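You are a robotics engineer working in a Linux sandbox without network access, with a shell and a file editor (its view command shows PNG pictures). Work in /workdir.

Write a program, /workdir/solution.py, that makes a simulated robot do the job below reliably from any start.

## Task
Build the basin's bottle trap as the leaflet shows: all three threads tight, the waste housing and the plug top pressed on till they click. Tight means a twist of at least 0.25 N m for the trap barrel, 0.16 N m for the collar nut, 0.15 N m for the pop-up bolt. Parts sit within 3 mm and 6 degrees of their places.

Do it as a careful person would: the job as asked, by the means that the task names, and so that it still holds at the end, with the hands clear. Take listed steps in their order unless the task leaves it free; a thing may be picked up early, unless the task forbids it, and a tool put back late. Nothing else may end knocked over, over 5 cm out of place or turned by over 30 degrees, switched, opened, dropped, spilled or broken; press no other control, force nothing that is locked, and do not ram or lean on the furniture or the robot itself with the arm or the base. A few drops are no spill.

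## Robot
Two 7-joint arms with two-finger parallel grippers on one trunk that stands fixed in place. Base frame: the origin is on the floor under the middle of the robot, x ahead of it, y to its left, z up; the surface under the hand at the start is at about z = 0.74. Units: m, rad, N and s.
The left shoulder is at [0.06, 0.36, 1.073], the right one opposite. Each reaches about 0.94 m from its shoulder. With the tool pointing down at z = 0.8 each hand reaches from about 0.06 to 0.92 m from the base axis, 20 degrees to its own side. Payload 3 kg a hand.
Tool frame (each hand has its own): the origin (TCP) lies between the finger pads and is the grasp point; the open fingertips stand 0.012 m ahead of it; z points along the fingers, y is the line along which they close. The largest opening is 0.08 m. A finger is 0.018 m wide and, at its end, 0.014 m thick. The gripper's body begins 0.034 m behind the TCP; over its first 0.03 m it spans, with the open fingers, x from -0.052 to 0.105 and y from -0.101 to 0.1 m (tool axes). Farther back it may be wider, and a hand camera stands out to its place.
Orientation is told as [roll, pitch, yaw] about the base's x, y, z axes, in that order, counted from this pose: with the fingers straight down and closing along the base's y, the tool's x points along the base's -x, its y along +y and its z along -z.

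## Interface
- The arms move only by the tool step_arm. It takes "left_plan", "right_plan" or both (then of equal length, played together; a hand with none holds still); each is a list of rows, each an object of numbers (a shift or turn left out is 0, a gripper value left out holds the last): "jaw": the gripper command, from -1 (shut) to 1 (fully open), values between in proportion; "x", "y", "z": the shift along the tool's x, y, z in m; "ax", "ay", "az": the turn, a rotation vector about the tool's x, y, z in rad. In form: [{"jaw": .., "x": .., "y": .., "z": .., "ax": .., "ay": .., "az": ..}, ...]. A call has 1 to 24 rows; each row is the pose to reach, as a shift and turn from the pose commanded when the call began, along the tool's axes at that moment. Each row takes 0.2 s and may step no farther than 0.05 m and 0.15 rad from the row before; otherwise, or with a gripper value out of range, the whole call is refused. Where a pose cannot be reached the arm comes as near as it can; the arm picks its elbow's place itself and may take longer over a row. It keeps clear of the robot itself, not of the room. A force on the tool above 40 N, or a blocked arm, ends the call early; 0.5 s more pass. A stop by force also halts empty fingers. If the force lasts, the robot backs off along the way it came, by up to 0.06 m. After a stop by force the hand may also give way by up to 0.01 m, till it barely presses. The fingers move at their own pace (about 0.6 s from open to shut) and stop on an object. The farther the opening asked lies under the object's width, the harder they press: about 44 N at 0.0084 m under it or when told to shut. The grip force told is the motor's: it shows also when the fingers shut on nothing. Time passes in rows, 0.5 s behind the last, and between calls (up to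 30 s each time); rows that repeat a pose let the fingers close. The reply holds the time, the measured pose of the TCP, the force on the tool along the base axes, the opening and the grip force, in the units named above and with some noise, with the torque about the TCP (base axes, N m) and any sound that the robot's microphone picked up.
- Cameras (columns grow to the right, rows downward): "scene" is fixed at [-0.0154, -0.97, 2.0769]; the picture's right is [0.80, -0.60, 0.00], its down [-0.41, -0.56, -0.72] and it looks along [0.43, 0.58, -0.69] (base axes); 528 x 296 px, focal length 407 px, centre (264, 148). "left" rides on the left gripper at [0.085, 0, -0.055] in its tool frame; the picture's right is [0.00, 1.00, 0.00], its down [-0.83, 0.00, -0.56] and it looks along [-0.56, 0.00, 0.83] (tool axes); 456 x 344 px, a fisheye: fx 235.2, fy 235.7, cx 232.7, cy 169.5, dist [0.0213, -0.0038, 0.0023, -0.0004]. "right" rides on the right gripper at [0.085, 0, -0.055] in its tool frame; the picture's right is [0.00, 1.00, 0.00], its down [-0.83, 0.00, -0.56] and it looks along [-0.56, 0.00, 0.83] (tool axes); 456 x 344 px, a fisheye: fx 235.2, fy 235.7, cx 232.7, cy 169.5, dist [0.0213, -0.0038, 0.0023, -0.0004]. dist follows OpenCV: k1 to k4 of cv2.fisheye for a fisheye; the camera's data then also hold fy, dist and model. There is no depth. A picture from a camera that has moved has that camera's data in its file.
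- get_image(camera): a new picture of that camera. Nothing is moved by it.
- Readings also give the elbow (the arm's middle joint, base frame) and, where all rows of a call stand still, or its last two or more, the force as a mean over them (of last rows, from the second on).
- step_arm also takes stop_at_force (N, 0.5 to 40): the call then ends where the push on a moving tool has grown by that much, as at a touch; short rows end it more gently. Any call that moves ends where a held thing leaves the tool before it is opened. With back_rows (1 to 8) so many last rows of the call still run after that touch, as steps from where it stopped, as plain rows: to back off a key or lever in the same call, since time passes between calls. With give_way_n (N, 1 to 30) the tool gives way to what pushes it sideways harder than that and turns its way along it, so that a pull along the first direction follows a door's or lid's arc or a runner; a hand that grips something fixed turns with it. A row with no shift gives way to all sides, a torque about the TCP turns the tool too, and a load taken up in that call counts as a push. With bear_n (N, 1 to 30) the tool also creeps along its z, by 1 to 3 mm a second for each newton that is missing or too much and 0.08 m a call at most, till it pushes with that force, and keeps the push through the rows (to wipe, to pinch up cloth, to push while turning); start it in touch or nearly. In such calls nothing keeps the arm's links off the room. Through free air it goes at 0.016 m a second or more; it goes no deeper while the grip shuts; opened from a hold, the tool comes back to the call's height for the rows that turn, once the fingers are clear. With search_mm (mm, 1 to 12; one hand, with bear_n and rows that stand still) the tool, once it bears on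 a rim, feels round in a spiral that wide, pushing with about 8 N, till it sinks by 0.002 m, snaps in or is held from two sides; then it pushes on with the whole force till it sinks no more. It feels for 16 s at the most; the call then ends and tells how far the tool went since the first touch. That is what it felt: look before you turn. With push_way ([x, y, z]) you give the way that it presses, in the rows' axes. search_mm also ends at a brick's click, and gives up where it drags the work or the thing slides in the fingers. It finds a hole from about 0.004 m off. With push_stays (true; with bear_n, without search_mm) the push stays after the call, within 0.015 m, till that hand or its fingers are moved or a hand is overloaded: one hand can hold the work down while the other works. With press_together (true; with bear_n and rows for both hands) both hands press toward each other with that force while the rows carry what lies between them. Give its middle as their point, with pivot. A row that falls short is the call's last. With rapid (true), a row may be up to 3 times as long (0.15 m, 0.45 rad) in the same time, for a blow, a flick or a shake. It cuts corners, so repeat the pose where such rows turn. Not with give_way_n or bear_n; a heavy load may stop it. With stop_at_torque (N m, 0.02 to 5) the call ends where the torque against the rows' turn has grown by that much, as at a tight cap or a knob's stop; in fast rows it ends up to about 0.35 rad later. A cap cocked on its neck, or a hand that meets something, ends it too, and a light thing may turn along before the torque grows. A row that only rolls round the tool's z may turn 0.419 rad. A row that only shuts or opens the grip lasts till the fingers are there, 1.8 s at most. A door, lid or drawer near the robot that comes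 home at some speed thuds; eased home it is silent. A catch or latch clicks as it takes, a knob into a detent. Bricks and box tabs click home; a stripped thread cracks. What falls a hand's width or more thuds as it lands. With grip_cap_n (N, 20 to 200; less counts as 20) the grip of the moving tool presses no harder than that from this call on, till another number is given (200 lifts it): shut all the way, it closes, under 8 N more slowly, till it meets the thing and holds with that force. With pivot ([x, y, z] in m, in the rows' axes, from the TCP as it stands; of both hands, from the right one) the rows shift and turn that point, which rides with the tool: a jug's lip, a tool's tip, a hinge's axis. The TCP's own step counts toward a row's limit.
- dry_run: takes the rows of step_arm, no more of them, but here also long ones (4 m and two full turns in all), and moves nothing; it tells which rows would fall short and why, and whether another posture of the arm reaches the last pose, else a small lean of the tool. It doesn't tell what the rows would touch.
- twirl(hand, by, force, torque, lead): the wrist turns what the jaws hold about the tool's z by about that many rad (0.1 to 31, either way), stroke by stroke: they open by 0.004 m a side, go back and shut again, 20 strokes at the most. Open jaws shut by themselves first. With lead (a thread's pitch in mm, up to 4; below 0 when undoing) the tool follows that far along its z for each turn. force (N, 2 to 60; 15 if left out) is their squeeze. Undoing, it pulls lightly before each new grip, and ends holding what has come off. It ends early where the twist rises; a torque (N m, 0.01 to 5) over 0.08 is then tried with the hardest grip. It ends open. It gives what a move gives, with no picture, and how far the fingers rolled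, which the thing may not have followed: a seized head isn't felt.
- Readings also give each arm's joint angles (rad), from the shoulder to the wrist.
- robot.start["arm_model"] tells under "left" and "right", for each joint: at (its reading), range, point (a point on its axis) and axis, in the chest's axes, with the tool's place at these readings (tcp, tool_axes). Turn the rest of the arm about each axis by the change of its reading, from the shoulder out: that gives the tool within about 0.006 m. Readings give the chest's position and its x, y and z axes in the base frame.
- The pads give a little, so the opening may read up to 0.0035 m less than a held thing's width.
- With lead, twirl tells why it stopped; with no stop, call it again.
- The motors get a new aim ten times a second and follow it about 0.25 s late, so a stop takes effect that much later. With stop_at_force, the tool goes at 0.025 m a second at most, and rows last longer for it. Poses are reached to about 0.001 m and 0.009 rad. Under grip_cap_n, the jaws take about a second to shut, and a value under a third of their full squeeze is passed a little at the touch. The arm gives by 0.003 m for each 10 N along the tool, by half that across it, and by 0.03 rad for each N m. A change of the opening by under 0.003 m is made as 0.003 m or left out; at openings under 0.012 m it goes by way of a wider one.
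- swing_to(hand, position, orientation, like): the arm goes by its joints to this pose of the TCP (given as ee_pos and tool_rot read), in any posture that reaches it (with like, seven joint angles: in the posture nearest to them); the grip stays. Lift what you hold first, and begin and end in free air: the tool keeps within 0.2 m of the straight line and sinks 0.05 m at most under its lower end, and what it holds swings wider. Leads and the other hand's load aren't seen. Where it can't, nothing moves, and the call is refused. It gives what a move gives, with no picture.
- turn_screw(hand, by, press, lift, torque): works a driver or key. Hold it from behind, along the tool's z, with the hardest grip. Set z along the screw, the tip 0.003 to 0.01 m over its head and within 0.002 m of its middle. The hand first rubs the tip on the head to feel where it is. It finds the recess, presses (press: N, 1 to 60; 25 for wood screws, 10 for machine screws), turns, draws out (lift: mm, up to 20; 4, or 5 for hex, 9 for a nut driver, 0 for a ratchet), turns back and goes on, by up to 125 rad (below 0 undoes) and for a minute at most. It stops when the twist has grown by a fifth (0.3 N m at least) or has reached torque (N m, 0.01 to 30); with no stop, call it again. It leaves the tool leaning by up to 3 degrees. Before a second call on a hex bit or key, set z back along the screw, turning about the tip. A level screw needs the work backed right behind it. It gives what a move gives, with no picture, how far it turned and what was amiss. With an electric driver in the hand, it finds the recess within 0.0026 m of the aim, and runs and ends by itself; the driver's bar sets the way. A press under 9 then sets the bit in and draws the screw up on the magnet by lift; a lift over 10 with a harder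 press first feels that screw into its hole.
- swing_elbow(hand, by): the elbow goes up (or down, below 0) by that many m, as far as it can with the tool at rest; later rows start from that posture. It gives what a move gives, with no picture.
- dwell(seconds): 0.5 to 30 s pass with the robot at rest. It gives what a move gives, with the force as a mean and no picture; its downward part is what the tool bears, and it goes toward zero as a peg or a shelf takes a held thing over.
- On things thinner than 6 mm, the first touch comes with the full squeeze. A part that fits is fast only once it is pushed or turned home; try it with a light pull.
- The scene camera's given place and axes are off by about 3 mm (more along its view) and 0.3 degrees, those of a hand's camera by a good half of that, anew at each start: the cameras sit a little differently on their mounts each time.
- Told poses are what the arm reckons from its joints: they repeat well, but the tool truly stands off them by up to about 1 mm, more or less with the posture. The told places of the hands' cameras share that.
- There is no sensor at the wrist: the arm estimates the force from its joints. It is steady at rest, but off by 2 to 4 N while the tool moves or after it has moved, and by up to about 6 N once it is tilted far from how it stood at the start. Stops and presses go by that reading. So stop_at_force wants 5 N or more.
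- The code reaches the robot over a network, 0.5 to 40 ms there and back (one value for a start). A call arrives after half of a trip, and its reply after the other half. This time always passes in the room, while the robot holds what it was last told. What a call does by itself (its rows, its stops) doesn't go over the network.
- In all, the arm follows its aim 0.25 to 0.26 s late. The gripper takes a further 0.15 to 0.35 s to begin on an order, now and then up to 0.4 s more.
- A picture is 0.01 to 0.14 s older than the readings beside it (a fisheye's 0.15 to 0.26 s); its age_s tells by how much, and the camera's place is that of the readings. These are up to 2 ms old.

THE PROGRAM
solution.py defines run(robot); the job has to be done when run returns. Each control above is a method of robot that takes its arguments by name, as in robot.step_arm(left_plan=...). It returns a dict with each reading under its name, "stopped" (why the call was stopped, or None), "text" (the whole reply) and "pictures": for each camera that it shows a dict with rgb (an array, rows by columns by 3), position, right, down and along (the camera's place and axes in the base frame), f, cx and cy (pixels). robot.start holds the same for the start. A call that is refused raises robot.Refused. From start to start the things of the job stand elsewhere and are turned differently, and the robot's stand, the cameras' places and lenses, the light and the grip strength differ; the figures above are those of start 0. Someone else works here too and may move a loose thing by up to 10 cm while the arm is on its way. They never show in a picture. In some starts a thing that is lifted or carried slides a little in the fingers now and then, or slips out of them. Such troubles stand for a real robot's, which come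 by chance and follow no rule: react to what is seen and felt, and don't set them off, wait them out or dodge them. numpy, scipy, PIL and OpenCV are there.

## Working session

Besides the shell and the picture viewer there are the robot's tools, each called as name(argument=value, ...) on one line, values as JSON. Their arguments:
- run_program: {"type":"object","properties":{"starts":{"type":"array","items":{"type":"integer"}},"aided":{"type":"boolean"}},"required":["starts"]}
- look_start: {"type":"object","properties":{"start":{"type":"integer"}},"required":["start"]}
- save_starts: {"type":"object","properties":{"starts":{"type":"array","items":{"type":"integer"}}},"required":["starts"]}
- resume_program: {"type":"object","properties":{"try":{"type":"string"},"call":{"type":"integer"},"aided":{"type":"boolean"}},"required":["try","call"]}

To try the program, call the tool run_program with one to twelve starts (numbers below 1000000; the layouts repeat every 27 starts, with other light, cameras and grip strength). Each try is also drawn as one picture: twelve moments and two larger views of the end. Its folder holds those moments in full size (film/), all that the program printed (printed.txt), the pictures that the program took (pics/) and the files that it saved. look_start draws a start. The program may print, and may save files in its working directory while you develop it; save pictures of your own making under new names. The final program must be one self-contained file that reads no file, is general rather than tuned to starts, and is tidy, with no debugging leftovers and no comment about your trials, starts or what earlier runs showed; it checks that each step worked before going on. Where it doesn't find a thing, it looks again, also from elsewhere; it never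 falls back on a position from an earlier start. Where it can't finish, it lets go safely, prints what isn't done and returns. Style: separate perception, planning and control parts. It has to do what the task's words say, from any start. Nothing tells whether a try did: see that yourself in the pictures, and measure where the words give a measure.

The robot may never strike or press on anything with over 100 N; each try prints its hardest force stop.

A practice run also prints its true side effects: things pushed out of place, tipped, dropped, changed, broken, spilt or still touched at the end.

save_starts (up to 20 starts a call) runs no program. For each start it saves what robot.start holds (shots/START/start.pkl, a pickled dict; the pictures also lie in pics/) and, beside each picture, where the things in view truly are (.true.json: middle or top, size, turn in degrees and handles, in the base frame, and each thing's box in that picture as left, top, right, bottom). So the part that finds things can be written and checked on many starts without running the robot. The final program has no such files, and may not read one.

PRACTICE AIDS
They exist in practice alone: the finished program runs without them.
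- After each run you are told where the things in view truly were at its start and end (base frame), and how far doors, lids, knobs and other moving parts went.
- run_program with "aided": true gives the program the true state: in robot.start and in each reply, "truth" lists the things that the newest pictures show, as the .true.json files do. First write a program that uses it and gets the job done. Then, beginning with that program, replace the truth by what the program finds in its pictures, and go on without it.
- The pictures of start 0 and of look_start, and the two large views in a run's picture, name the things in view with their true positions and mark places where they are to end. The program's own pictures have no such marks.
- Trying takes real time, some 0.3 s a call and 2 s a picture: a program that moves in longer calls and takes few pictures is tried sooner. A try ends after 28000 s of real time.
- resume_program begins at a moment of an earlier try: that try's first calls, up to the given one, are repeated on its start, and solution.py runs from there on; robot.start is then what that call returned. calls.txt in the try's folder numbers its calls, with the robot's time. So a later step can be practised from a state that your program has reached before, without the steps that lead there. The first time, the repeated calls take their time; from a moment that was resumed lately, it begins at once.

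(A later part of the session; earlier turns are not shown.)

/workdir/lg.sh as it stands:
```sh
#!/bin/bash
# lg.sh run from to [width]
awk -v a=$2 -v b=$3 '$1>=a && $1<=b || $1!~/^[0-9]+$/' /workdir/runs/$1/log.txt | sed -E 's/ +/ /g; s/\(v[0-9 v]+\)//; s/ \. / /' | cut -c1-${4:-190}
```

View /workdir/tmp/a.png

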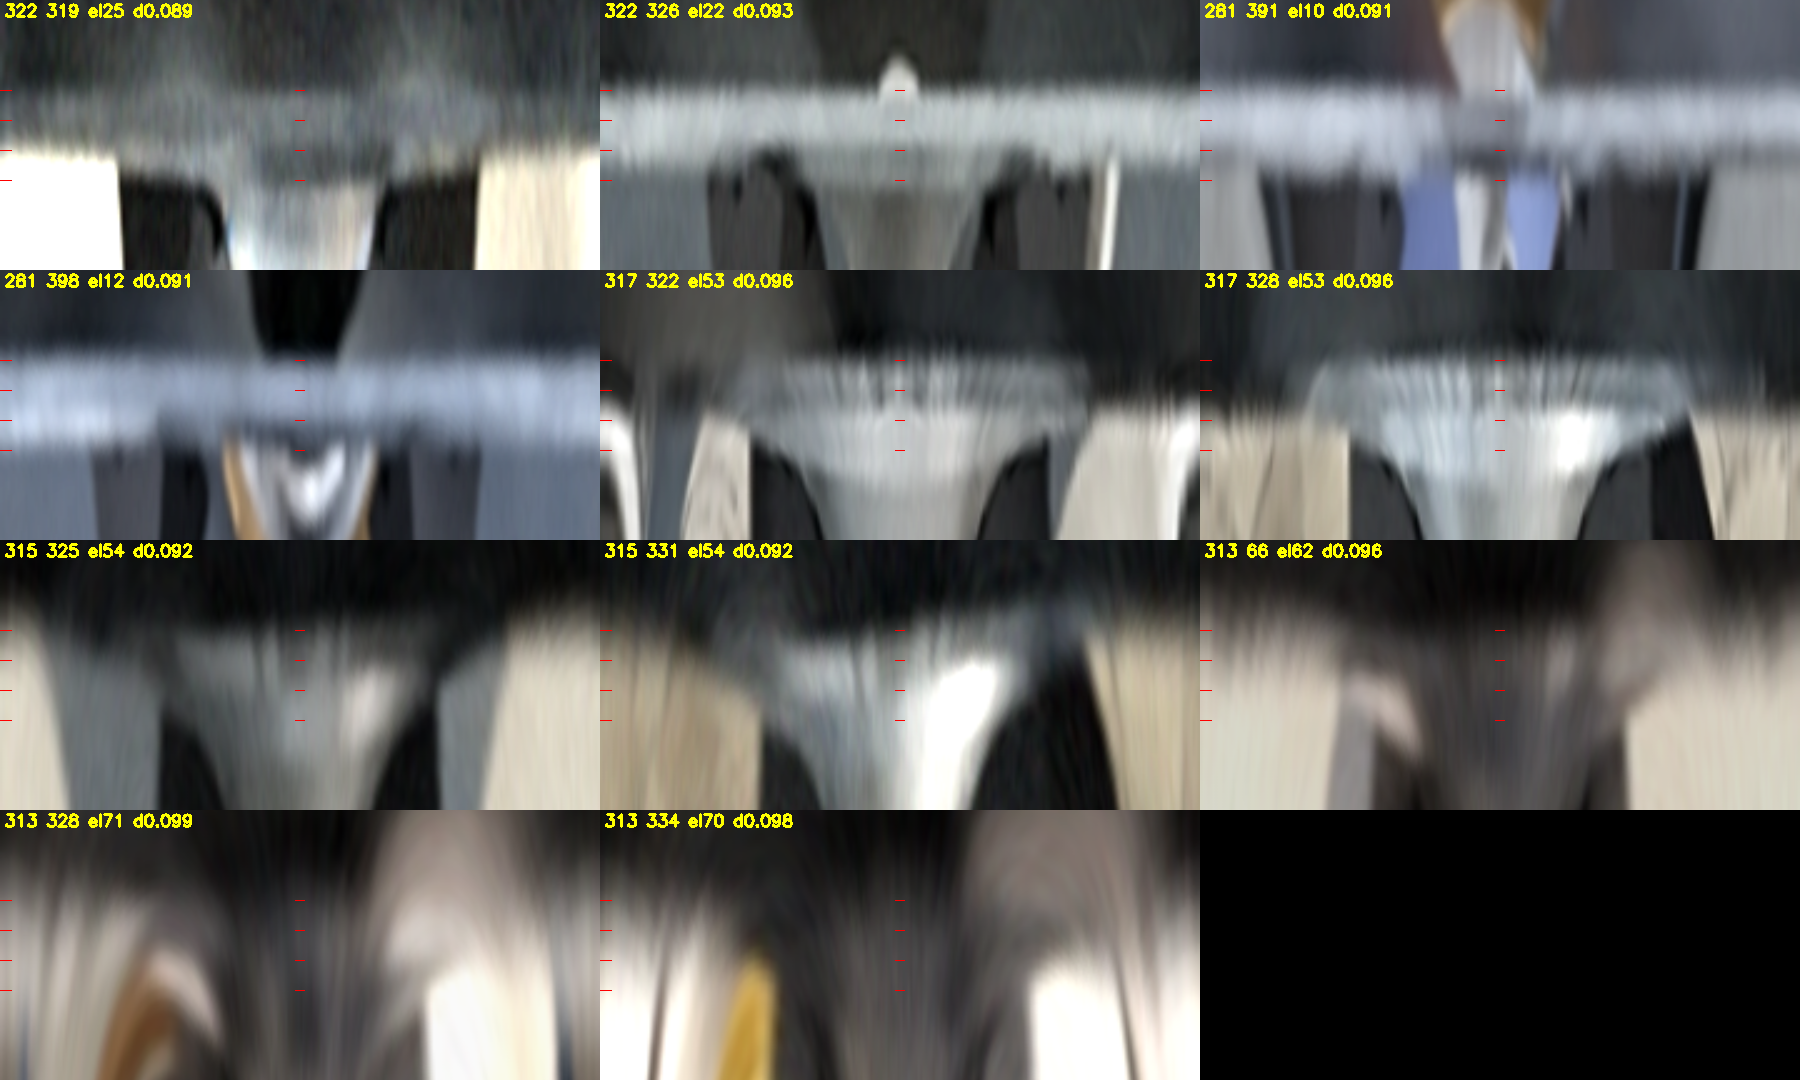

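```bash
cd /workdir; ./lg.sh 056_start304 372 560 170 | grep -v 'travel\|_leave\|look_at\|swing\|hold_as\|inspect\|recover\|grip\|sink' | head -75
```

```text
 377 567 fit_slid washer <0.1 -17.1 16.1 t179.9 x45>  -> (0.4157 <-2.3 -17.1 18.4 t176.5 x45>) d[-0.0025, 0.0, 0.0023] a0.063 mid[0.7408, 0.0196, 0.9301] TRUTH [0.74, 0.0
 377 567 fit_held washer <0.1 -17.1 16.1 t179.9 x45>  -> (0.3454 <0.1 -16.8 16.3 t179.8 x45>) d[-0.0, 0.0003, 0.0002] a0.006 mid[0.7394, 0.0178, 0.9322] TRUTH [0.74, 0.01
 377 567 aim_at tube  ((washer <744.0 18.3 925.9 t3.3 x149>) (washer <740.9 19.8 926.7 t3.9 x-165>)) -> True <739.8 18.3 808.5 t0.4 x0>TRUTH [0.741, 0.019, 0.859] t0 y-51
 377 567 hook_over left <724.9 25.9 920.5 t176.5 x-120> <740.5 18.3 902.2 t0.0 x-165>
 379 570 feel left <729.3 23.7 936.8 t170.1 x-119> -> 0.0007139 at<729.7 24.1 936.3 t169.8 x-119> F[-0.5, -1.1, -0.2] 
 382 573 feel left <729.3 23.7 926.8 t170.1 x-119> 0.003 -> 0.0006747 at<729.1 23.1 926.6 t170.4 x-120> F[-1.1, -1.0, 3.1] 
 383 574 feel left <727.7 24.5 925.8 t170.1 x-119> 0.002 -> 0.0002848 at<727.9 24.6 925.6 t169.9 x-120> F[0.6, -2.1, 2.4] 
 384 575 feel left <726.2 25.2 922.5 t174.6 x-120> 0.002 -> 0.0006719 at<726.4 25.7 922.9 t174.4 x-119> F[-0.9, -0.4, -1.0] 
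 386 578 feel left <726.2 25.2 916.5 t174.6 x-120> 0.002 -> 0.00515 at<726.5 25.3 921.6 t175.1 x-120> F[0.4, -0.9, 1.9] 
 386 578 let_go left 0.0125
 394 592 fit_on_trap washer  -> (0.6999 <739.0 18.6 900.2 t16.9 x0>) mid[0.74, 0.0185, 0.9035] TRUTH [0.741, 0.019, 0.905] t14 y111.0 
 400 600 fit_on_trap washer  -> (0.6271 <739.1 18.7 900.3 t16.6 x2>) mid[0.74, 0.0183, 0.9036] TRUTH [0.741, 0.019, 0.905] t14 y111.0 cpu2
 400 600 PRINT While fitting the washer: the washer does not sit right on the trap
 400 600 relocate washer [0.74, 0.0183, 0.9036]
 410 618 fit_on_trap washer  -> (0.6319 <739.5 19.0 900.9 t16.4 x2>) mid[0.7404, 0.0186, 0.9041] TRUTH [0.741, 0.019, 0.905] t14 y111.0 
 410 618 ===== washer real1232 cpu110
 417 630 fit_on_trap washer  -> (0.6567 <739.8 19.1 900.4 t14.4 x0>) mid[0.7406, 0.0188, 0.9036] TRUTH [0.741, 0.019, 0.905] t14 y111.0 
 423 640 fit_on_trap washer  -> (0.634 <739.8 19.1 900.7 t15.8 x1>) mid[0.7406, 0.0188, 0.904] TRUTH [0.741, 0.019, 0.905] t14 y111.0 cpu2
 423 640 to_trap washer -> Carry(4.5 right G<-12.5 11.8 15.6 t170.0 x-135>w0.0048) 
 432 655 take right washer G<-12.5 11.8 15.6 t170.0 x-135>w0.0048
 435 660 feel right <731.8 27.9 920.3 t163.7 x-137> -> 0.001001 at<732.2 28.8 920.2 t163.7 x-137> F[1.1, -0.5, 1.0] 
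 439 663 fit_held washer <2.2 -17.2 15.5 t170.0 x-135>  -> (0.4222 <2.1 -17.3 15.4 t170.2 x-135>) d[-0.0001, -0.0001, -0.0] a0.003 mid[0.7407, 0.0185, 0.933] TRUTH [0.742
 439 663 fit_slid washer <2.2 -17.2 15.5 t170.0 x-135>  -> (0.5023 <0.6 -15.7 15.2 t173.1 x-136>) d[-0.0016, 0.0015, -0.0003] a0.119 mid[0.7408, 0.0202, 0.9337] TRUTH [0.
 439 663 put_on right washer [24]
 445 669 fit_held washer <2.1 -17.3 15.4 t170.2 x-135>  -> (0.3913 <2.1 -17.2 15.5 t170.5 x-135>) d[-0.0, 0.0, 0.0001] a0.005 mid[0.7406, 0.0187, 0.9321] TRUTH [0.742, 0.
 445 669 fit_slid washer <2.1 -17.3 15.4 t170.2 x-135>  -> (0.4588 <-0.0 -16.4 16.7 t171.4 x-135>) d[-0.0022, 0.0008, 0.0013] a0.021 mid[0.7416, 0.0209, 0.9313] TRUTH [0.
 445 669 fit_slid washer <2.1 -17.3 15.4 t170.2 x-135>  -> (0.4588 <-0.0 -16.4 16.7 t171.4 x-135>) d[-0.0022, 0.0008, 0.0013] a0.021 mid[0.7416, 0.0209, 0.9313] TRUTH [0.
 445 669 aim_at tube  ((washer <740.3 17.5 928.0 t0.5 x45>) (washer <740.6 18.7 928.7 t0.4 x0>)) -> True <739.9 18.6 808.6 t0.2 x0>TRUTH [0.74, 0.02, 0.859] t3 y-52.0 
 445 669 hook_over right <727.7 30.4 921.3 t170.5 x-135> <740.3 18.6 905.7 t0.0 x0>
 447 672 feel right <731.0 27.3 937.6 t166.6 x-137> -> 0.0001863 at<731.0 27.5 937.7 t166.3 x-137> F[0.4, -0.9, 0.7] 
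 448 674 feel right <731.0 27.3 927.6 t166.6 x-137> 0.003 -> 0.001178 at<731.4 26.9 928.6 t167.0 x-137> F[-0.2, -1.4, 4.6] 
 449 674 STOPPED stopped in row 1 (right hand): the held thing left the tool; the commanded pose is now the measured one
 449 674 PRINT While fitting the washer: stopped in row 1 (right hand): the held thing left the tool; the commanded pose is now the measured one
 449 674 let_go right 0.0152 0.04
 451 677 TEXT heard: thud
 451 677 relocate washer [0.7314, 0.0278, 0.9288]
 461 690 fit_on_trap washer  -> (0 <741.5 21.0 867.0 t0.1 x-0>) mid[0.7415, 0.021, 0.8704] TRUTH [0.688, -0.052, 0.751] t0 y60.0 
 461 690 find washer [0.7314, 0.0278, 0.9288]
 467 697 search washer  [0.6014, -0.1022] [0.8614, 0.1578] -> (0.7843 <688.0 -50.1 748.6 t0.0 x0>) mid[0.688, -0.0501, 0.752] TRUTH [0.688, -0.052, 0.751] t0 y60.0 
 467 697 check_last_step
 473 706 fit_on_trap tube  -> (0.7174 <739.9 21.2 809.2 t0.5 x0>) mid[0.7398, 0.0216, 0.8582] TRUTH [0.74, 0.02, 0.859] t0 y-54.0 
 479 712 fit_on_trap tube  -> (0.6778 <739.7 21.2 809.2 t0.4 x-0>) mid[0.7397, 0.0216, 0.8582] TRUTH [0.74, 0.02, 0.859] t0 y-54.0 
 479 712 relocate tube [0.74, 0.0189, 0.748]
 489 727 fit_on_trap tube  -> (0.7354 <740.1 21.6 809.0 t0.3 x-0>) mid[0.7399, 0.0218, 0.858] TRUTH [0.74, 0.02, 0.859] t0 y-54.0 
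 489 727 ===== tube real1351 cpu121
 495 734 fit_on_trap tube  -> (0.7165 <739.9 20.8 809.4 t0.8 x0>) mid[0.7398, 0.0215, 0.8584] TRUTH [0.74, 0.02, 0.859] t0 y-54.0 
 501 741 fit_on_trap tube  -> (0.6931 <739.0 21.9 809.1 t0.5 x-0>) mid[0.7394, 0.0221, 0.8581] TRUTH [0.74, 0.02, 0.859] t0 y-54.0 
 501 741 to_trap tube -> Carry(0.0 left G<0.0 0.0 86.0 t180.0 x-165>w0.032) 
 511 756 take left tube G<0.0 0.0 86.0 t180.0 x-165>w0.032
 514 762 feel left <738.8 19.4 895.9 t179.4 x-165> -> 0.0003752 at<738.8 19.5 895.5 t179.4 x-165> F[-0.1, -2.2, 2.7] 
 517 764 fit_held tube <0.0 0.0 86.0 t180.0 x-165>  -> (0.4491 <-0.5 0.0 86.1 t179.5 x-165>) d[-0.0005, 0.0, 0.0001] a0.008 mid[0.7388, 0.0194, 0.8891] TRUTH [0.74, 0.02,
 517 764 put_on left tube [24]
 526 785 fit_held tube <-0.5 0.0 86.1 t179.5 x-165>  -> (0.5303 <-0.9 0.1 86.2 t179.2 x-165>) d[-0.0004, 0.0001, 0.0001] a0.006 mid[0.7412, 0.018, 0.9385] TRUTH [0.742, 0
 526 785 fit_slid tube <-0.5 0.0 86.1 t179.5 x-165>  -> (0.5909 <-1.9 0.1 88.1 t179.8 x-165>) d[-0.0014, 0.0, 0.002] a0.009 mid[0.7429, 0.0183, 0.9366] TRUTH [0.742, 0.01
 526 785 aim_at barrel  ((tube <738.6 18.0 890.4 t0.2 x45>) (tube <741.7 17.9 889.5 t0.6 x0>)) -> True <740.3 19.7 795.0 t1.2 x94>TRUTH [0.737, 0.037, 0.831] t0 y99.0 
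 526 785 lower left <740.6 18.2 896.2 t179.2 x-165> 0.057 0.003
 527 788 feel left <740.6 18.2 956.2 t179.2 x-165> -> 0.0006086 at<740.4 17.6 956.3 t179.2 x-165> F[-1.5, -0.4, 0.4] 
 529 793 feel left <740.6 18.2 892.2 t179.2 x-165> 0.003 -> 0.003484 at<740.6 18.2 895.7 t179.2 x-165> F[-3.1, -1.4, 7.1] 
 529 793 let_go left 0.041
 536 802 fit_on_trap tube  -> (0.7103 <739.7 18.5 808.6 t0.4 x-0>) mid[0.74, 0.0185, 0.8576] TRUTH [0.741, 0.019, 0.859] t0 y-55.0 
 536 802 ===== washer real1472 cpu132
 538 810 PRINT No view from there: the left hand has no free way
 545 826 refit washer <688.0 -50.1 748.6 t0.0 x0>  -> (0.7757 <688.5 -50.2 747.6 t0.0 x-0>) mid[0.6885, -0.0502, 0.751] TRUTH [0.688, -0.052, 0.751] t0 y60.0 
 545 826 to_trap washer -> Carry(0.2 left G<8.6 -14.9 15.8 t180.0 x-150>w0.0048) 
 553 844 refit washer <688.5 -50.2 747.9 t0.0 x-0>  -> (0.7874 <687.7 -52.6 747.9 t0.0 x0>) mid[0.6877, -0.0526, 0.7513] TRUTH [0.688, -0.052, 0.751] t0 y60.0 
 556 846 refit washer <687.7 -52.6 747.9 t0.0 x0>  -> (0.8017 <687.7 -52.7 747.9 t0.0 x-0>) mid[0.6877, -0.0527, 0.7513] TRUTH [0.688, -0.052, 0.751] t0 y60.0 
 556 846 take left washer G<8.6 -14.9 15.8 t180.0 x-150>w0.0048
```

```bash
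cd /workdir; grep -n "force on the tool\|passed" runs/056_start311/log.txt runs/056_start311/calls.txt | head -3 | cut -c1-250;  ./lg.sh 056_start311 600 735 170 | grep -v 'travel\|_leave\|look_at\|swing\|hold_as\|inspect\|recover\|grip\|sink' | head -70
```

```text
runs/056_start311/log.txt:537: 690   1035   STOPPED stopped in row 1 (right hand): the force on the tool passed its limit at 40 N (the readings are from after the stop); the commanded pose is now the measured one
 605 915 fit_on_trap housing  -> (0.6536 <740.5 71.7 893.4 t0.4 x0>) mid[0.7404, 0.0718, 0.9144] TRUTH [0.74, 0.071, 0.914] t0 y153.0 
 605 915 press_on housing 34 ()
 611 926 aim_at housing  -> True <741.4 71.6 892.9 t0.4 x0>TRUTH [0.74, 0.071, 0.914] t0 y153.0 
 611 926 press left <741.3 71.9 946.9 t180.0 x180> 34 True
 614 931 feel left <741.3 71.9 934.9 t180.0 x180> 0.003 -> 0.01295 at<742.1 72.1 947.8 t179.9 x180> F[-0.7, 1.7, 0.6] 
 615 932 push left 0.0025 -> None z0.9477 F[-0.3, 1.7, 4.8] 
 616 934 push left 0.0025 -> None z0.9476 F[-1.7, 1.7, 6.9] 
 617 935 push left 0.0025 -> None z0.9475 F[-1.5, 1.7, 10.3] 
 618 936 push left 0.0025 -> None z0.9474 F[-2.4, 2.3, 14.6] 
 619 937 push left 0.0025 -> None z0.9474 F[-1.8, 1.9, 17.8] 
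 620 938 push left 0.0025 -> None z0.9472 F[-2.2, 3.2, 22.5] 
 621 939 TEXT heard: snap
 621 939 push left 0.0025 -> None z0.9462 F[-3.1, 3.6, 24.7] 
 622 940 push left -0.0195 -> None z0.9497 F[-1.0, 1.2, -0.3] 
 628 947 fit_on_trap housing  -> (0.6637 <741.7 70.8 891.8 t0.1 x0>) mid[0.7416, 0.0708, 0.9128] TRUTH [0.741, 0.07, 0.913] t0 y153.0 
 628 947 ===== gasket real1781 cpu124
 628 947 to_trap gasket -> Carry(0.1 left G<-18.3 18.3 14.2 t180.0 x-135>w0.0059) cpu2
 632 958 refit gasket <671.8 -154.7 756.7 t0.0 x-0>  -> (0.7463 <673.6 -155.1 756.6 t0.0 x-0>) mid[0.6736, -0.1551, 0.7596] TRUTH [0.672, -0.155, 0.76] t0 y-90.0 
 635 959 refit gasket <673.6 -155.1 756.6 t0.0 x-0>  -> (0.7775 <673.4 -155.2 756.5 t0.0 x-0>) mid[0.6734, -0.1552, 0.7595] TRUTH [0.672, -0.155, 0.76] t0 y-90.0 
 635 959 take left gasket G<-18.3 18.3 14.2 t180.0 x-135>w0.0059
 637 964 feel left <655.1 -136.8 770.7 t180.0 x-135> -> 0.0008909 at<655.3 -136.6 769.9 t179.9 x-135> F[-0.6, 1.7, -0.7] 
 642 969 fit_held gasket <-0.0 -25.9 14.2 t180.0 x-135>  -> (0.7089 <-0.2 -26.0 14.1 t179.8 x-135>) d[-0.0002, -0.0001, -0.0001] a0.004 mid[0.6735, -0.1545, 0.7891] TRUTH
 642 969 put_on left gasket [24]
 644 973 STOPPED stopped in row 15 (left hand): the held thing left the tool; the commanded pose is now the measured one
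 644 973 TEXT heard: thud
 644 973 PRINT While fitting the gasket: stopped in row 15 (left hand): the held thing left the tool; the commanded pose is now the measured one
 644 973 let_go left 0.0163 0.04
 646 976 relocate gasket [0.7344, 0.0738, 0.9709]
 656 986 fit_on_trap gasket  -> (0 <741.7 70.0 922.1 t4.2 x-0>) mid[0.7416, 0.0698, 0.9251] TRUTH [0.713, -0.008, 0.751] t180 y86.0 
 656 986 find gasket [0.7344, 0.0738, 0.9709]
 662 997 search gasket  [0.6044, -0.0562] [0.8644, 0.2038] -> (0.787 <714.2 -8.3 746.7 t0.3 x0>) mid[0.7141, -0.0083, 0.7497] TRUTH [0.713, -0.008, 0.751] t180 y86.0 
 662 997 check_last_step
 668 1004 fit_on_trap housing  -> (0.6475 <741.9 70.9 891.4 t0.3 x-0>) mid[0.7418, 0.0709, 0.9124] TRUTH [0.741, 0.07, 0.913] t0 y153.0 
 668 1004 ===== gasket real1837 cpu130
 670 1011 PRINT No view from there: the left hand has no free way
 676 1020 refit gasket <714.1 -8.3 747.6 t0.0 x0>  -> (0.7691 <713.1 -7.8 747.6 t0.0 x-0>) mid[0.7131, -0.0078, 0.7506] TRUTH [0.713, -0.008, 0.751] t180 y86.0 
 676 1020 to_trap gasket -> Carry(4.0 right G<-25.3 6.0 15.4 t165.0 x-105>w0.0059) 
 680 1025 refit gasket <713.1 -7.8 747.6 t0.0 x-0>  -> (0.7387 <713.0 -7.8 747.6 t0.0 x-0>) mid[0.713, -0.0078, 0.7506] TRUTH [0.713, -0.008, 0.751] t180 y86.0 
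 683 1027 refit gasket <713.0 -7.8 747.6 t0.0 x-0>  -> (0.7281 <713.3 -7.6 747.6 t0.0 x-0>) mid[0.7133, -0.0076, 0.7506] TRUTH [0.713, -0.008, 0.751] t180 y86.0 
 683 1027 take right gasket G<-25.3 6.0 15.4 t165.0 x-105>w0.0059
 687 1033 feel right <688.1 -1.6 763.0 t165.0 x-105> -> 0.001253 at<687.2 -2.5 763.3 t165.1 x-105> F[-1.3, -1.9, 1.2] 
 690 1035 STOPPED stopped in row 1 (right hand): the force on the tool passed its limit at 40 N (the readings are from after the stop); the commanded pose is now the meas
 692 1037 fit_held gasket <3.2 -25.9 15.1 t165.0 x-105>  -> (0.1951 <3.3 -25.9 15.2 t164.3 x-104>) d[0.0001, 0.0, 0.0001] a0.013 mid[0.7137, -0.0075, 0.7799] TRUTH [0.714
 692 1037 fit_slid gasket <3.2 -25.9 15.1 t165.0 x-105>  -> (0.3723 <5.6 -19.6 27.2 t133.1 x-99>) d[0.0024, 0.0064, 0.0121] a0.627 mid[0.7093, -0.0041, 0.7671] TRUTH [0.7
 692 1037 set_down right
 695 1043 feel right <646.7 -41.9 789.1 t180.0 x-105> 0.003 -> 0.0005432 at<646.2 -41.7 789.2 t179.7 x-105> F[-1.0, -1.4, 1.3] 
 695 1043 let_go right 0.0125
 698 1046 refit gasket <665.3 -50.6 747.6 t0.0 x5>  -> (0.06116 <671.9 -46.9 747.6 t0.0 x5>) mid[0.6719, -0.0469, 0.7506] TRUTH [0.714, -0.009, 0.751] t180 y86.0 
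 698 1046 PRINT While fitting the gasket: the gasket did not stay where it was put
 698 1046 relocate gasket [0.6653, -0.0506, 0.7506]
 698 1046 find gasket [0.6653, -0.0506, 0.7506]
 705 1053 search gasket  [0.5353, -0.1806] [0.7953, 0.0794] -> (0.8336 <714.1 -8.3 746.6 t0.6 x-0>) mid[0.7141, -0.0083, 0.7496] TRUTH [0.714, -0.009, 0.751] t180 y86.0 
 705 1053 ===== gasket real1887 cpu140
 711 1059 refit gasket <714.1 -8.3 747.6 t0.0 x-0>  -> (0.7755 <713.6 -8.1 747.5 t0.0 x-0>) mid[0.7136, -0.0081, 0.7505] TRUTH [0.714, -0.009, 0.751] t180 y86.0 
 711 1059 to_trap gasket -> Carry(3.9 right G<-25.9 -1.1 15.9 t159.0 x-90>w0.0059) 
 715 1066 refit gasket <713.6 -8.1 747.6 t0.0 x-0>  -> (0.7272 <713.7 -8.0 747.6 t0.0 x-0>) mid[0.7137, -0.008, 0.7506] TRUTH [0.714, -0.009, 0.751] t180 y86.0 
 718 1068 refit gasket <713.7 -8.0 747.6 t0.0 x-0>  -> (0.7545 <713.7 -7.8 747.6 t0.0 x-0>) mid[0.7137, -0.0078, 0.7506] TRUTH [0.714, -0.009, 0.751] t180 y86.0 
 718 1068 take right gasket G<-25.9 -1.1 15.9 t159.0 x-90>w0.0059
 721 1073 feel right <687.7 -8.9 763.5 t159.0 x-90> -> 0.0007623 at<687.1 -8.5 763.3 t159.2 x-90> F[-0.7, -1.9, -0.2] 
 726 1078 fit_held gasket <4.7 -25.9 15.3 t159.0 x-90>  -> (0.6904 <4.4 -25.8 15.1 t158.4 x-90>) d[-0.0003, 0.0001, -0.0001] a0.010 mid[0.7132, -0.0073, 0.7804] TRUTH [0.
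 726 1078 put_on right gasket [24]
 735 1094 fit_held gasket <4.4 -25.8 15.1 t158.4 x-90>  -> (0.6449 <4.1 -25.8 15.1 t158.5 x-90>) d[-0.0002, -0.0, -0.0001] a0.002 mid[0.7414, 0.0703, 0.9594] TRUTH [0.741
 735 1094 fit_slid gasket <4.4 -25.8 15.1 t158.4 x-90>  -> (0.6537 <2.6 -26.6 16.1 t159.0 x-90>) d[-0.0018, -0.0007, 0.001] a0.012 mid[0.7422, 0.072, 0.959] TRUTH [0.741,
 735 1094 aim_at housing  ((gasket <740.8 71.4 956.0 t0.1 x-46>) (gasket <741.4 70.3 956.4 t0.3 x-0>)) -> True <741.0 71.0 891.8 t0.1 x-0>TRUTH [0.741, 0.07, 0.913] t0 y1
 735 1094 lower right <715.1 69.4 948.5 t158.5 x-90> 0.002 inf
```

```bash
cd /workdir; sed -n '641,645p' runs/056_start311/calls.txt | cut -c1-200; grep -n "^ *6[89][0-9] " runs/056_start311/log.txt | grep "grip\|feel\|STOP" | cut -c1-220;  ./lg.sh 056_start312 140 175 170 | grep -v 'hold_as\|inspect\|sink' | head -40; ./lg.sh 056_start312 585 650 170 | grep -v 'travel\|_leave\|look_at\|swing\|hold_as\|inspect\|recover\|grip\|sink\|push' | head -20;
```

```text
641 969.1 s step_arm
642 969.4 s get_image
643 969.6 s dry_run
644 973.1 s step_arm
645 974.2 s step_arm
536: 687   1033  feel right <688.1 -1.6 763.0 t165.0 x-105> -> 0.001253 at<687.2 -2.5 763.3 t165.1 x-105> F[-1.3, -1.9, 1.2] 
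537: 690   1035   STOPPED stopped in row 1 (right hand): the force on the tool passed its limit at 40 N (the readings are from after the stop); the commanded pose is now the measured one
538: 690   1035  grip right 0.0059 20 -> None w0.0066 f0.0 
544: 695   1043  feel right <646.7 -41.9 789.1 t180.0 x-105> 0.003 -> 0.0005432 at<646.2 -41.7 789.2 t179.7 x-105> F[-1.0, -1.4, 1.3] 
 141 222 refit barrel <738.4 249.2 778.2 t93.1 x81>  -> (0.5099 <739.3 249.5 777.9 t93.0 x80>) mid[0.7777, 0.26, 0.7732] TRUTH [0.778, 0.26, 0.772] t93 y80.0 
 141 222 refit barrel <739.9 249.7 776.0 t93.0 x-100>  -> (0.4747 <739.3 249.5 777.9 t93.0 x-101>) mid[0.7714, 0.2261, 0.7731] TRUTH [0.778, 0.26, 0.772] t93 y80.0 
 141 222 refit barrel <739.9 249.7 775.9 t93.0 x79>  -> (0.5111 <739.3 249.5 777.9 t93.0 x80>) mid[0.7777, 0.26, 0.7732] TRUTH [0.778, 0.26, 0.772] t93 y80.0 
 141 222 refit barrel <809.1 236.0 771.0 t93.0 x-101>  -> (0.2437 <807.3 236.9 778.0 t93.0 x-100>) mid[0.769, 0.2264, 0.7733] TRUTH [0.778, 0.26, 0.772] t93 y80.0 
 141 222 search barrel  [0.7488, 0.2179] [0.7988, 0.2679] -> (0.5782 <739.9 249.7 775.9 t93.1 x-101>) mid[0.7719, 0.226, 0.7715] TRUTH [0.778, 0.26, 0.772] t93 y80.0 cpu1
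 141 222 refit barrel <739.9 249.7 775.9 t93.0 x79>  -> (0.5111 <739.3 249.5 777.9 t93.0 x80>) mid[0.7777, 0.26, 0.7732] TRUTH [0.778, 0.26, 0.772] t93 y80.0 
 141 222 to_trap barrel -> Carry(6.0 left G<-4.8 -8.2 69.5 t90.0 x60>w0.04) 
 141 222 travel left <815.1 258.0 879.6 t158.0 x-11> 0.052 (barrel)
 145 241 refit barrel <739.9 249.7 778.2 t93.1 x-101>  -> (0.5088 <741.4 250.3 778.0 t93.0 x-102>) mid[0.7731, 0.2263, 0.7733] TRUTH [0.778, 0.26, 0.772] t93 y80.0 
 145 241 travel left <815.1 258.0 829.6 t158.0 x-11> 0.052 (barrel)
 148 244 refit barrel <741.4 250.3 778.0 t93.0 x-102>  -> (0.4553 <741.8 250.8 778.0 t93.0 x-102>) mid[0.7734, 0.2267, 0.7732] TRUTH [0.778, 0.26, 0.772] t93 y80.0 
 148 244 take left barrel G<-4.8 -8.2 69.5 t90.0 x60>w0.04
 151 250 feel left <810.9 240.0 783.2 t159.2 x-12> -> 0.0005452 at<810.6 240.3 782.8 t159.3 x-11> F[1.7, 0.7, 0.8] 
 153 253 grip left 0.04 200 -> None w0.0384 f39.6 
 155 254 fit_held barrel <-69.5 -0.0 9.5 t90.0 x90>  -> (0.3378 <-69.6 -0.1 9.6 t89.7 x90>) d[-0.0001, -0.0001, 0.0001] a0.005 mid[0.7731, 0.2271, 0.8029] TRUTH [0.777, 0
 155 254 put_on left barrel [24]
 155 254 travel left <783.0 -36.2 901.5 t89.7 x-131>
 155 254 _leave left
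 155 254 PRINT While fitting the barrel: the left hand has no free way off the board
 155 254 recover
 155 254 set_down left
 155 254 travel left <776.2 285.5 813.8 t159.3 x18>
 159 291 feel left <776.2 285.5 777.8 t159.3 x18> 0.003 -> 0.004928 at<775.9 285.6 782.7 t159.1 x18> F[0.0, 0.9, 2.6] 
 159 291 let_go left 0.049
 162 294 refit barrel <710.5 260.4 778.1 t93.0 x-72>  -> (0.4226 <710.9 261.2 778.0 t93.0 x-71>) mid[0.7504, 0.2572, 0.7733] TRUTH [0.736, 0.288, 0.772] t93 y111.0 
 162 294 ===== barrel real812 cpu131
 162 294 to_trap barrel -> Carry(1.8 left G<-0.8 -2.8 71.8 t102.0 x75>w0.04) 
 162 294 travel left <788.9 294.8 875.3 t164.0 x19> 0.052 (barrel)
 166 298 refit barrel <710.9 261.2 778.1 t93.0 x-71>  -> (0.4616 <711.1 258.8 778.0 t93.0 x-69>) mid[0.7508, 0.2557, 0.7733] TRUTH [0.736, 0.288, 0.772] t93 y111.0 
 166 298 travel left <788.9 294.8 825.3 t164.0 x19> 0.052 (barrel)
 169 301 refit barrel <711.1 258.8 778.0 t93.0 x-69>  -> (0.4398 <710.5 260.3 778.0 t93.0 x-70>) mid[0.7501, 0.2564, 0.7732] TRUTH [0.736, 0.288, 0.772] t93 y111.0 
 169 301 take left barrel G<-0.8 -2.8 71.8 t102.0 x75>w0.04
 172 307 feel left <777.9 285.3 777.1 t164.0 x19> -> 0.0005247 at<778.2 284.9 776.9 t163.9 x19> F[0.1, 0.5, 0.5] 
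 174 310 grip left 0.04 200 -> None w0.0389 f40.0 
 618 992 fit_on_trap barrel  -> (0.5517 <790.5 -27.0 795.1 t0.1 x-19>) mid[0.8072, -0.0326, 0.8311] TRUTH [0.807, -0.035, 0.831] t0 y-20.0 cpu6
 618 992 fit_on_trap nut  -> (0.6267 <790.0 -26.5 856.6 t0.6 x0>) mid[0.7901, -0.0266, 0.8671] TRUTH [0.79, -0.029, 0.867] t0 y26.0 
 621 1002 fit_on_trap nut  -> (0.6442 <789.9 -26.4 857.0 t0.3 x0>) mid[0.79, -0.0265, 0.8675] TRUTH [0.79, -0.029, 0.867] t0 y26.0 
 621 1002 PRINT While fitting the nut: the nut does not sit right on the trap
 621 1002 relocate nut [0.79, -0.0265, 0.8675]
 630 1011 fit_on_trap nut  -> (0.6478 <790.2 -27.0 857.0 t0.5 x0>) mid[0.7901, -0.027, 0.8675] TRUTH [0.79, -0.029, 0.867] t0 y26.0 
 630 1011 ===== nut real2238 cpu184
 630 1011 tighten nut
 630 1011 outlet_turn nut -> 4.189 cpu2
 630 1011 turn_part nut 4.189
 634 1020 aim_at nut  -> True <790.1 -26.8 857.0 t0.4 x0>TRUTH [0.79, -0.029, 0.867] t0 y26.0 
 638 1026 feel right <790.2 -27.0 880.1 t176.0 x-83> -> 0.0006696 at<790.4 -26.7 879.5 t176.0 x-83> F[-0.2, -0.7, 1.7] 
 639 1026 wind nut (2.341 right <0.0 -0.2 23.1 t176.0 x-83> 2.618) 4.189
```

```bash
cd /workdir; ./lg.sh 056_start304 855 935 200 | grep -v 'travel\|_leave\|look_at\|swing\|hold_as\|inspect\|recover\|grip\|sink\|push\|ripple' | head -30;
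```

```text
 856 1273 feel right <714.5 -309.6 761.5 t180.0 x6> -> 0.0003905 at<714.3 -309.7 761.8 t179.8 x6> F[-0.4, -1.4, 0.0] 
 859 1276 fit_held bolt <21.0 0.0 3.0 t90.0 x-63>  -> (0.3316 <21.0 -0.1 3.2 t90.2 x-0>) d[0.0, -0.0001, 0.0002] a0.004 mid[0.706, -0.3104, 0.7884] TRUTH [0.706, -0.311, 0.788] t90 y96.0 
 859 1276 set_down right [96]
 861 1286 STOPPED stopped in row 14 (right hand): the held thing left the tool; the commanded pose is now the measured one
 861 1286 PRINT While fitting the bolt: stopped in row 14 (right hand): the held thing left the tool; the commanded pose is now the measured one
 861 1286 let_go right 0.0396 0.04
 863 1289 relocate bolt [0.6166, -0.3792, 0.8961]
 863 1289 find bolt [0.6166, -0.3792, 0.8961]
 870 1296 search bolt  [0.4866, -0.5092] [0.7466, -0.2492] -> (0.5687 <643.0 -504.3 747.4 t90.6 x-47>) mid[0.6392, -0.4745, 0.7471] TRUTH [0.638, -0.478, 0.751] t90 y7.0 
 870 1296 ===== bolt real2176 cpu189
 876 1302 refit bolt <643.0 -504.3 751.3 t90.6 x97>  -> (0.5372 <642.6 -504.9 749.0 t90.2 x99>) mid[0.6393, -0.4751, 0.7489] TRUTH [0.638, -0.478, 0.751] t90 y7.0 
 876 1302 search bolt  [0.6142, -0.4995] [0.6642, -0.4495] -> (0.5436 <642.6 -504.9 749.0 t90.2 x-91>) mid[0.6393, -0.4751, 0.7489] TRUTH [0.638, -0.478, 0.751] t90 y7.0 
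 879 1307 to_trap bolt -> Carry(1.9 right G<3.0 -0.0 41.5 t90.0 x180>w0.022) 
 883 1312 refit bolt <642.6 -504.9 751.0 t90.2 x96>  -> (0.6625 <642.8 -508.8 744.3 t90.9 x97>) mid[0.6392, -0.479, 0.7438] TRUTH [0.638, -0.478, 0.751] t90 y7.0 
 883 1312 PRINT While fitting the bolt: the bolt rests otherwise than was thought
 883 1312 relocate bolt [0.6392, -0.479, 0.7438]
 883 1312 find bolt [0.6392, -0.479, 0.7438]
 890 1320 search bolt  [0.5092, -0.609] [0.7692, -0.349] -> (0.5177 <642.8 -505.9 748.3 t87.7 x97>) mid[0.6389, -0.4762, 0.7495] TRUTH [0.638, -0.478, 0.751] t90 y7.0 
 890 1320 ===== bolt real2199 cpu192
 896 1326 refit bolt <642.8 -505.9 750.2 t87.7 x-83>  -> (0.5458 <642.0 -505.5 750.5 t90.0 x13>) mid[0.6388, -0.4757, 0.7505] TRUTH [0.638, -0.478, 0.751] t90 y7.0 
 896 1326 search bolt  [0.6139, -0.5012] [0.6639, -0.4512] -> (0.5708 <643.1 -505.2 748.9 t88.4 x102>) mid[0.6393, -0.4754, 0.7497] TRUTH [0.638, -0.478, 0.751] t90 y7.0 
 899 1332 to_trap bolt -> Carry(5.7 right G<2.9 -0.0 43.8 t102.0 x180>w0.022) 
 903 1338 refit bolt <643.1 -505.2 750.4 t88.4 x-83>  -> (0.6361 <643.3 -511.0 744.2 t90.8 x99>) mid[0.6393, -0.4813, 0.7438] TRUTH [0.638, -0.478, 0.751] t90 y7.0 
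 903 1338 PRINT While fitting the bolt: the bolt rests otherwise than was thought
 903 1338 relocate bolt [0.6393, -0.4813, 0.7438]
 903 1338 find bolt [0.6393, -0.4813, 0.7438]
 910 1345 search bolt  [0.5093, -0.6113] [0.7693, -0.3513] -> (0.5304 <643.3 -505.3 747.5 t86.4 x99>) mid[0.6391, -0.4756, 0.7493] TRUTH [0.638, -0.478, 0.751] t90 y7.0 
 910 1345 ===== bolt real2222 cpu195
 916 1352 refit bolt <643.3 -505.3 749.8 t86.4 x-82>  -> (0.5315 <641.6 -505.4 750.5 t90.0 x7>) mid[0.6385, -0.4756, 0.7505] TRUTH [0.638, -0.478, 0.751] t90 y7.0 
 916 1352 search bolt  [0.6141, -0.5006] [0.6641, -0.4506] -> (0.5591 <643.0 -505.5 748.9 t88.9 x97>) mid[0.6392, -0.4758, 0.7494] TRUTH [0.638, -0.478, 0.751] t90 y7.0 
```

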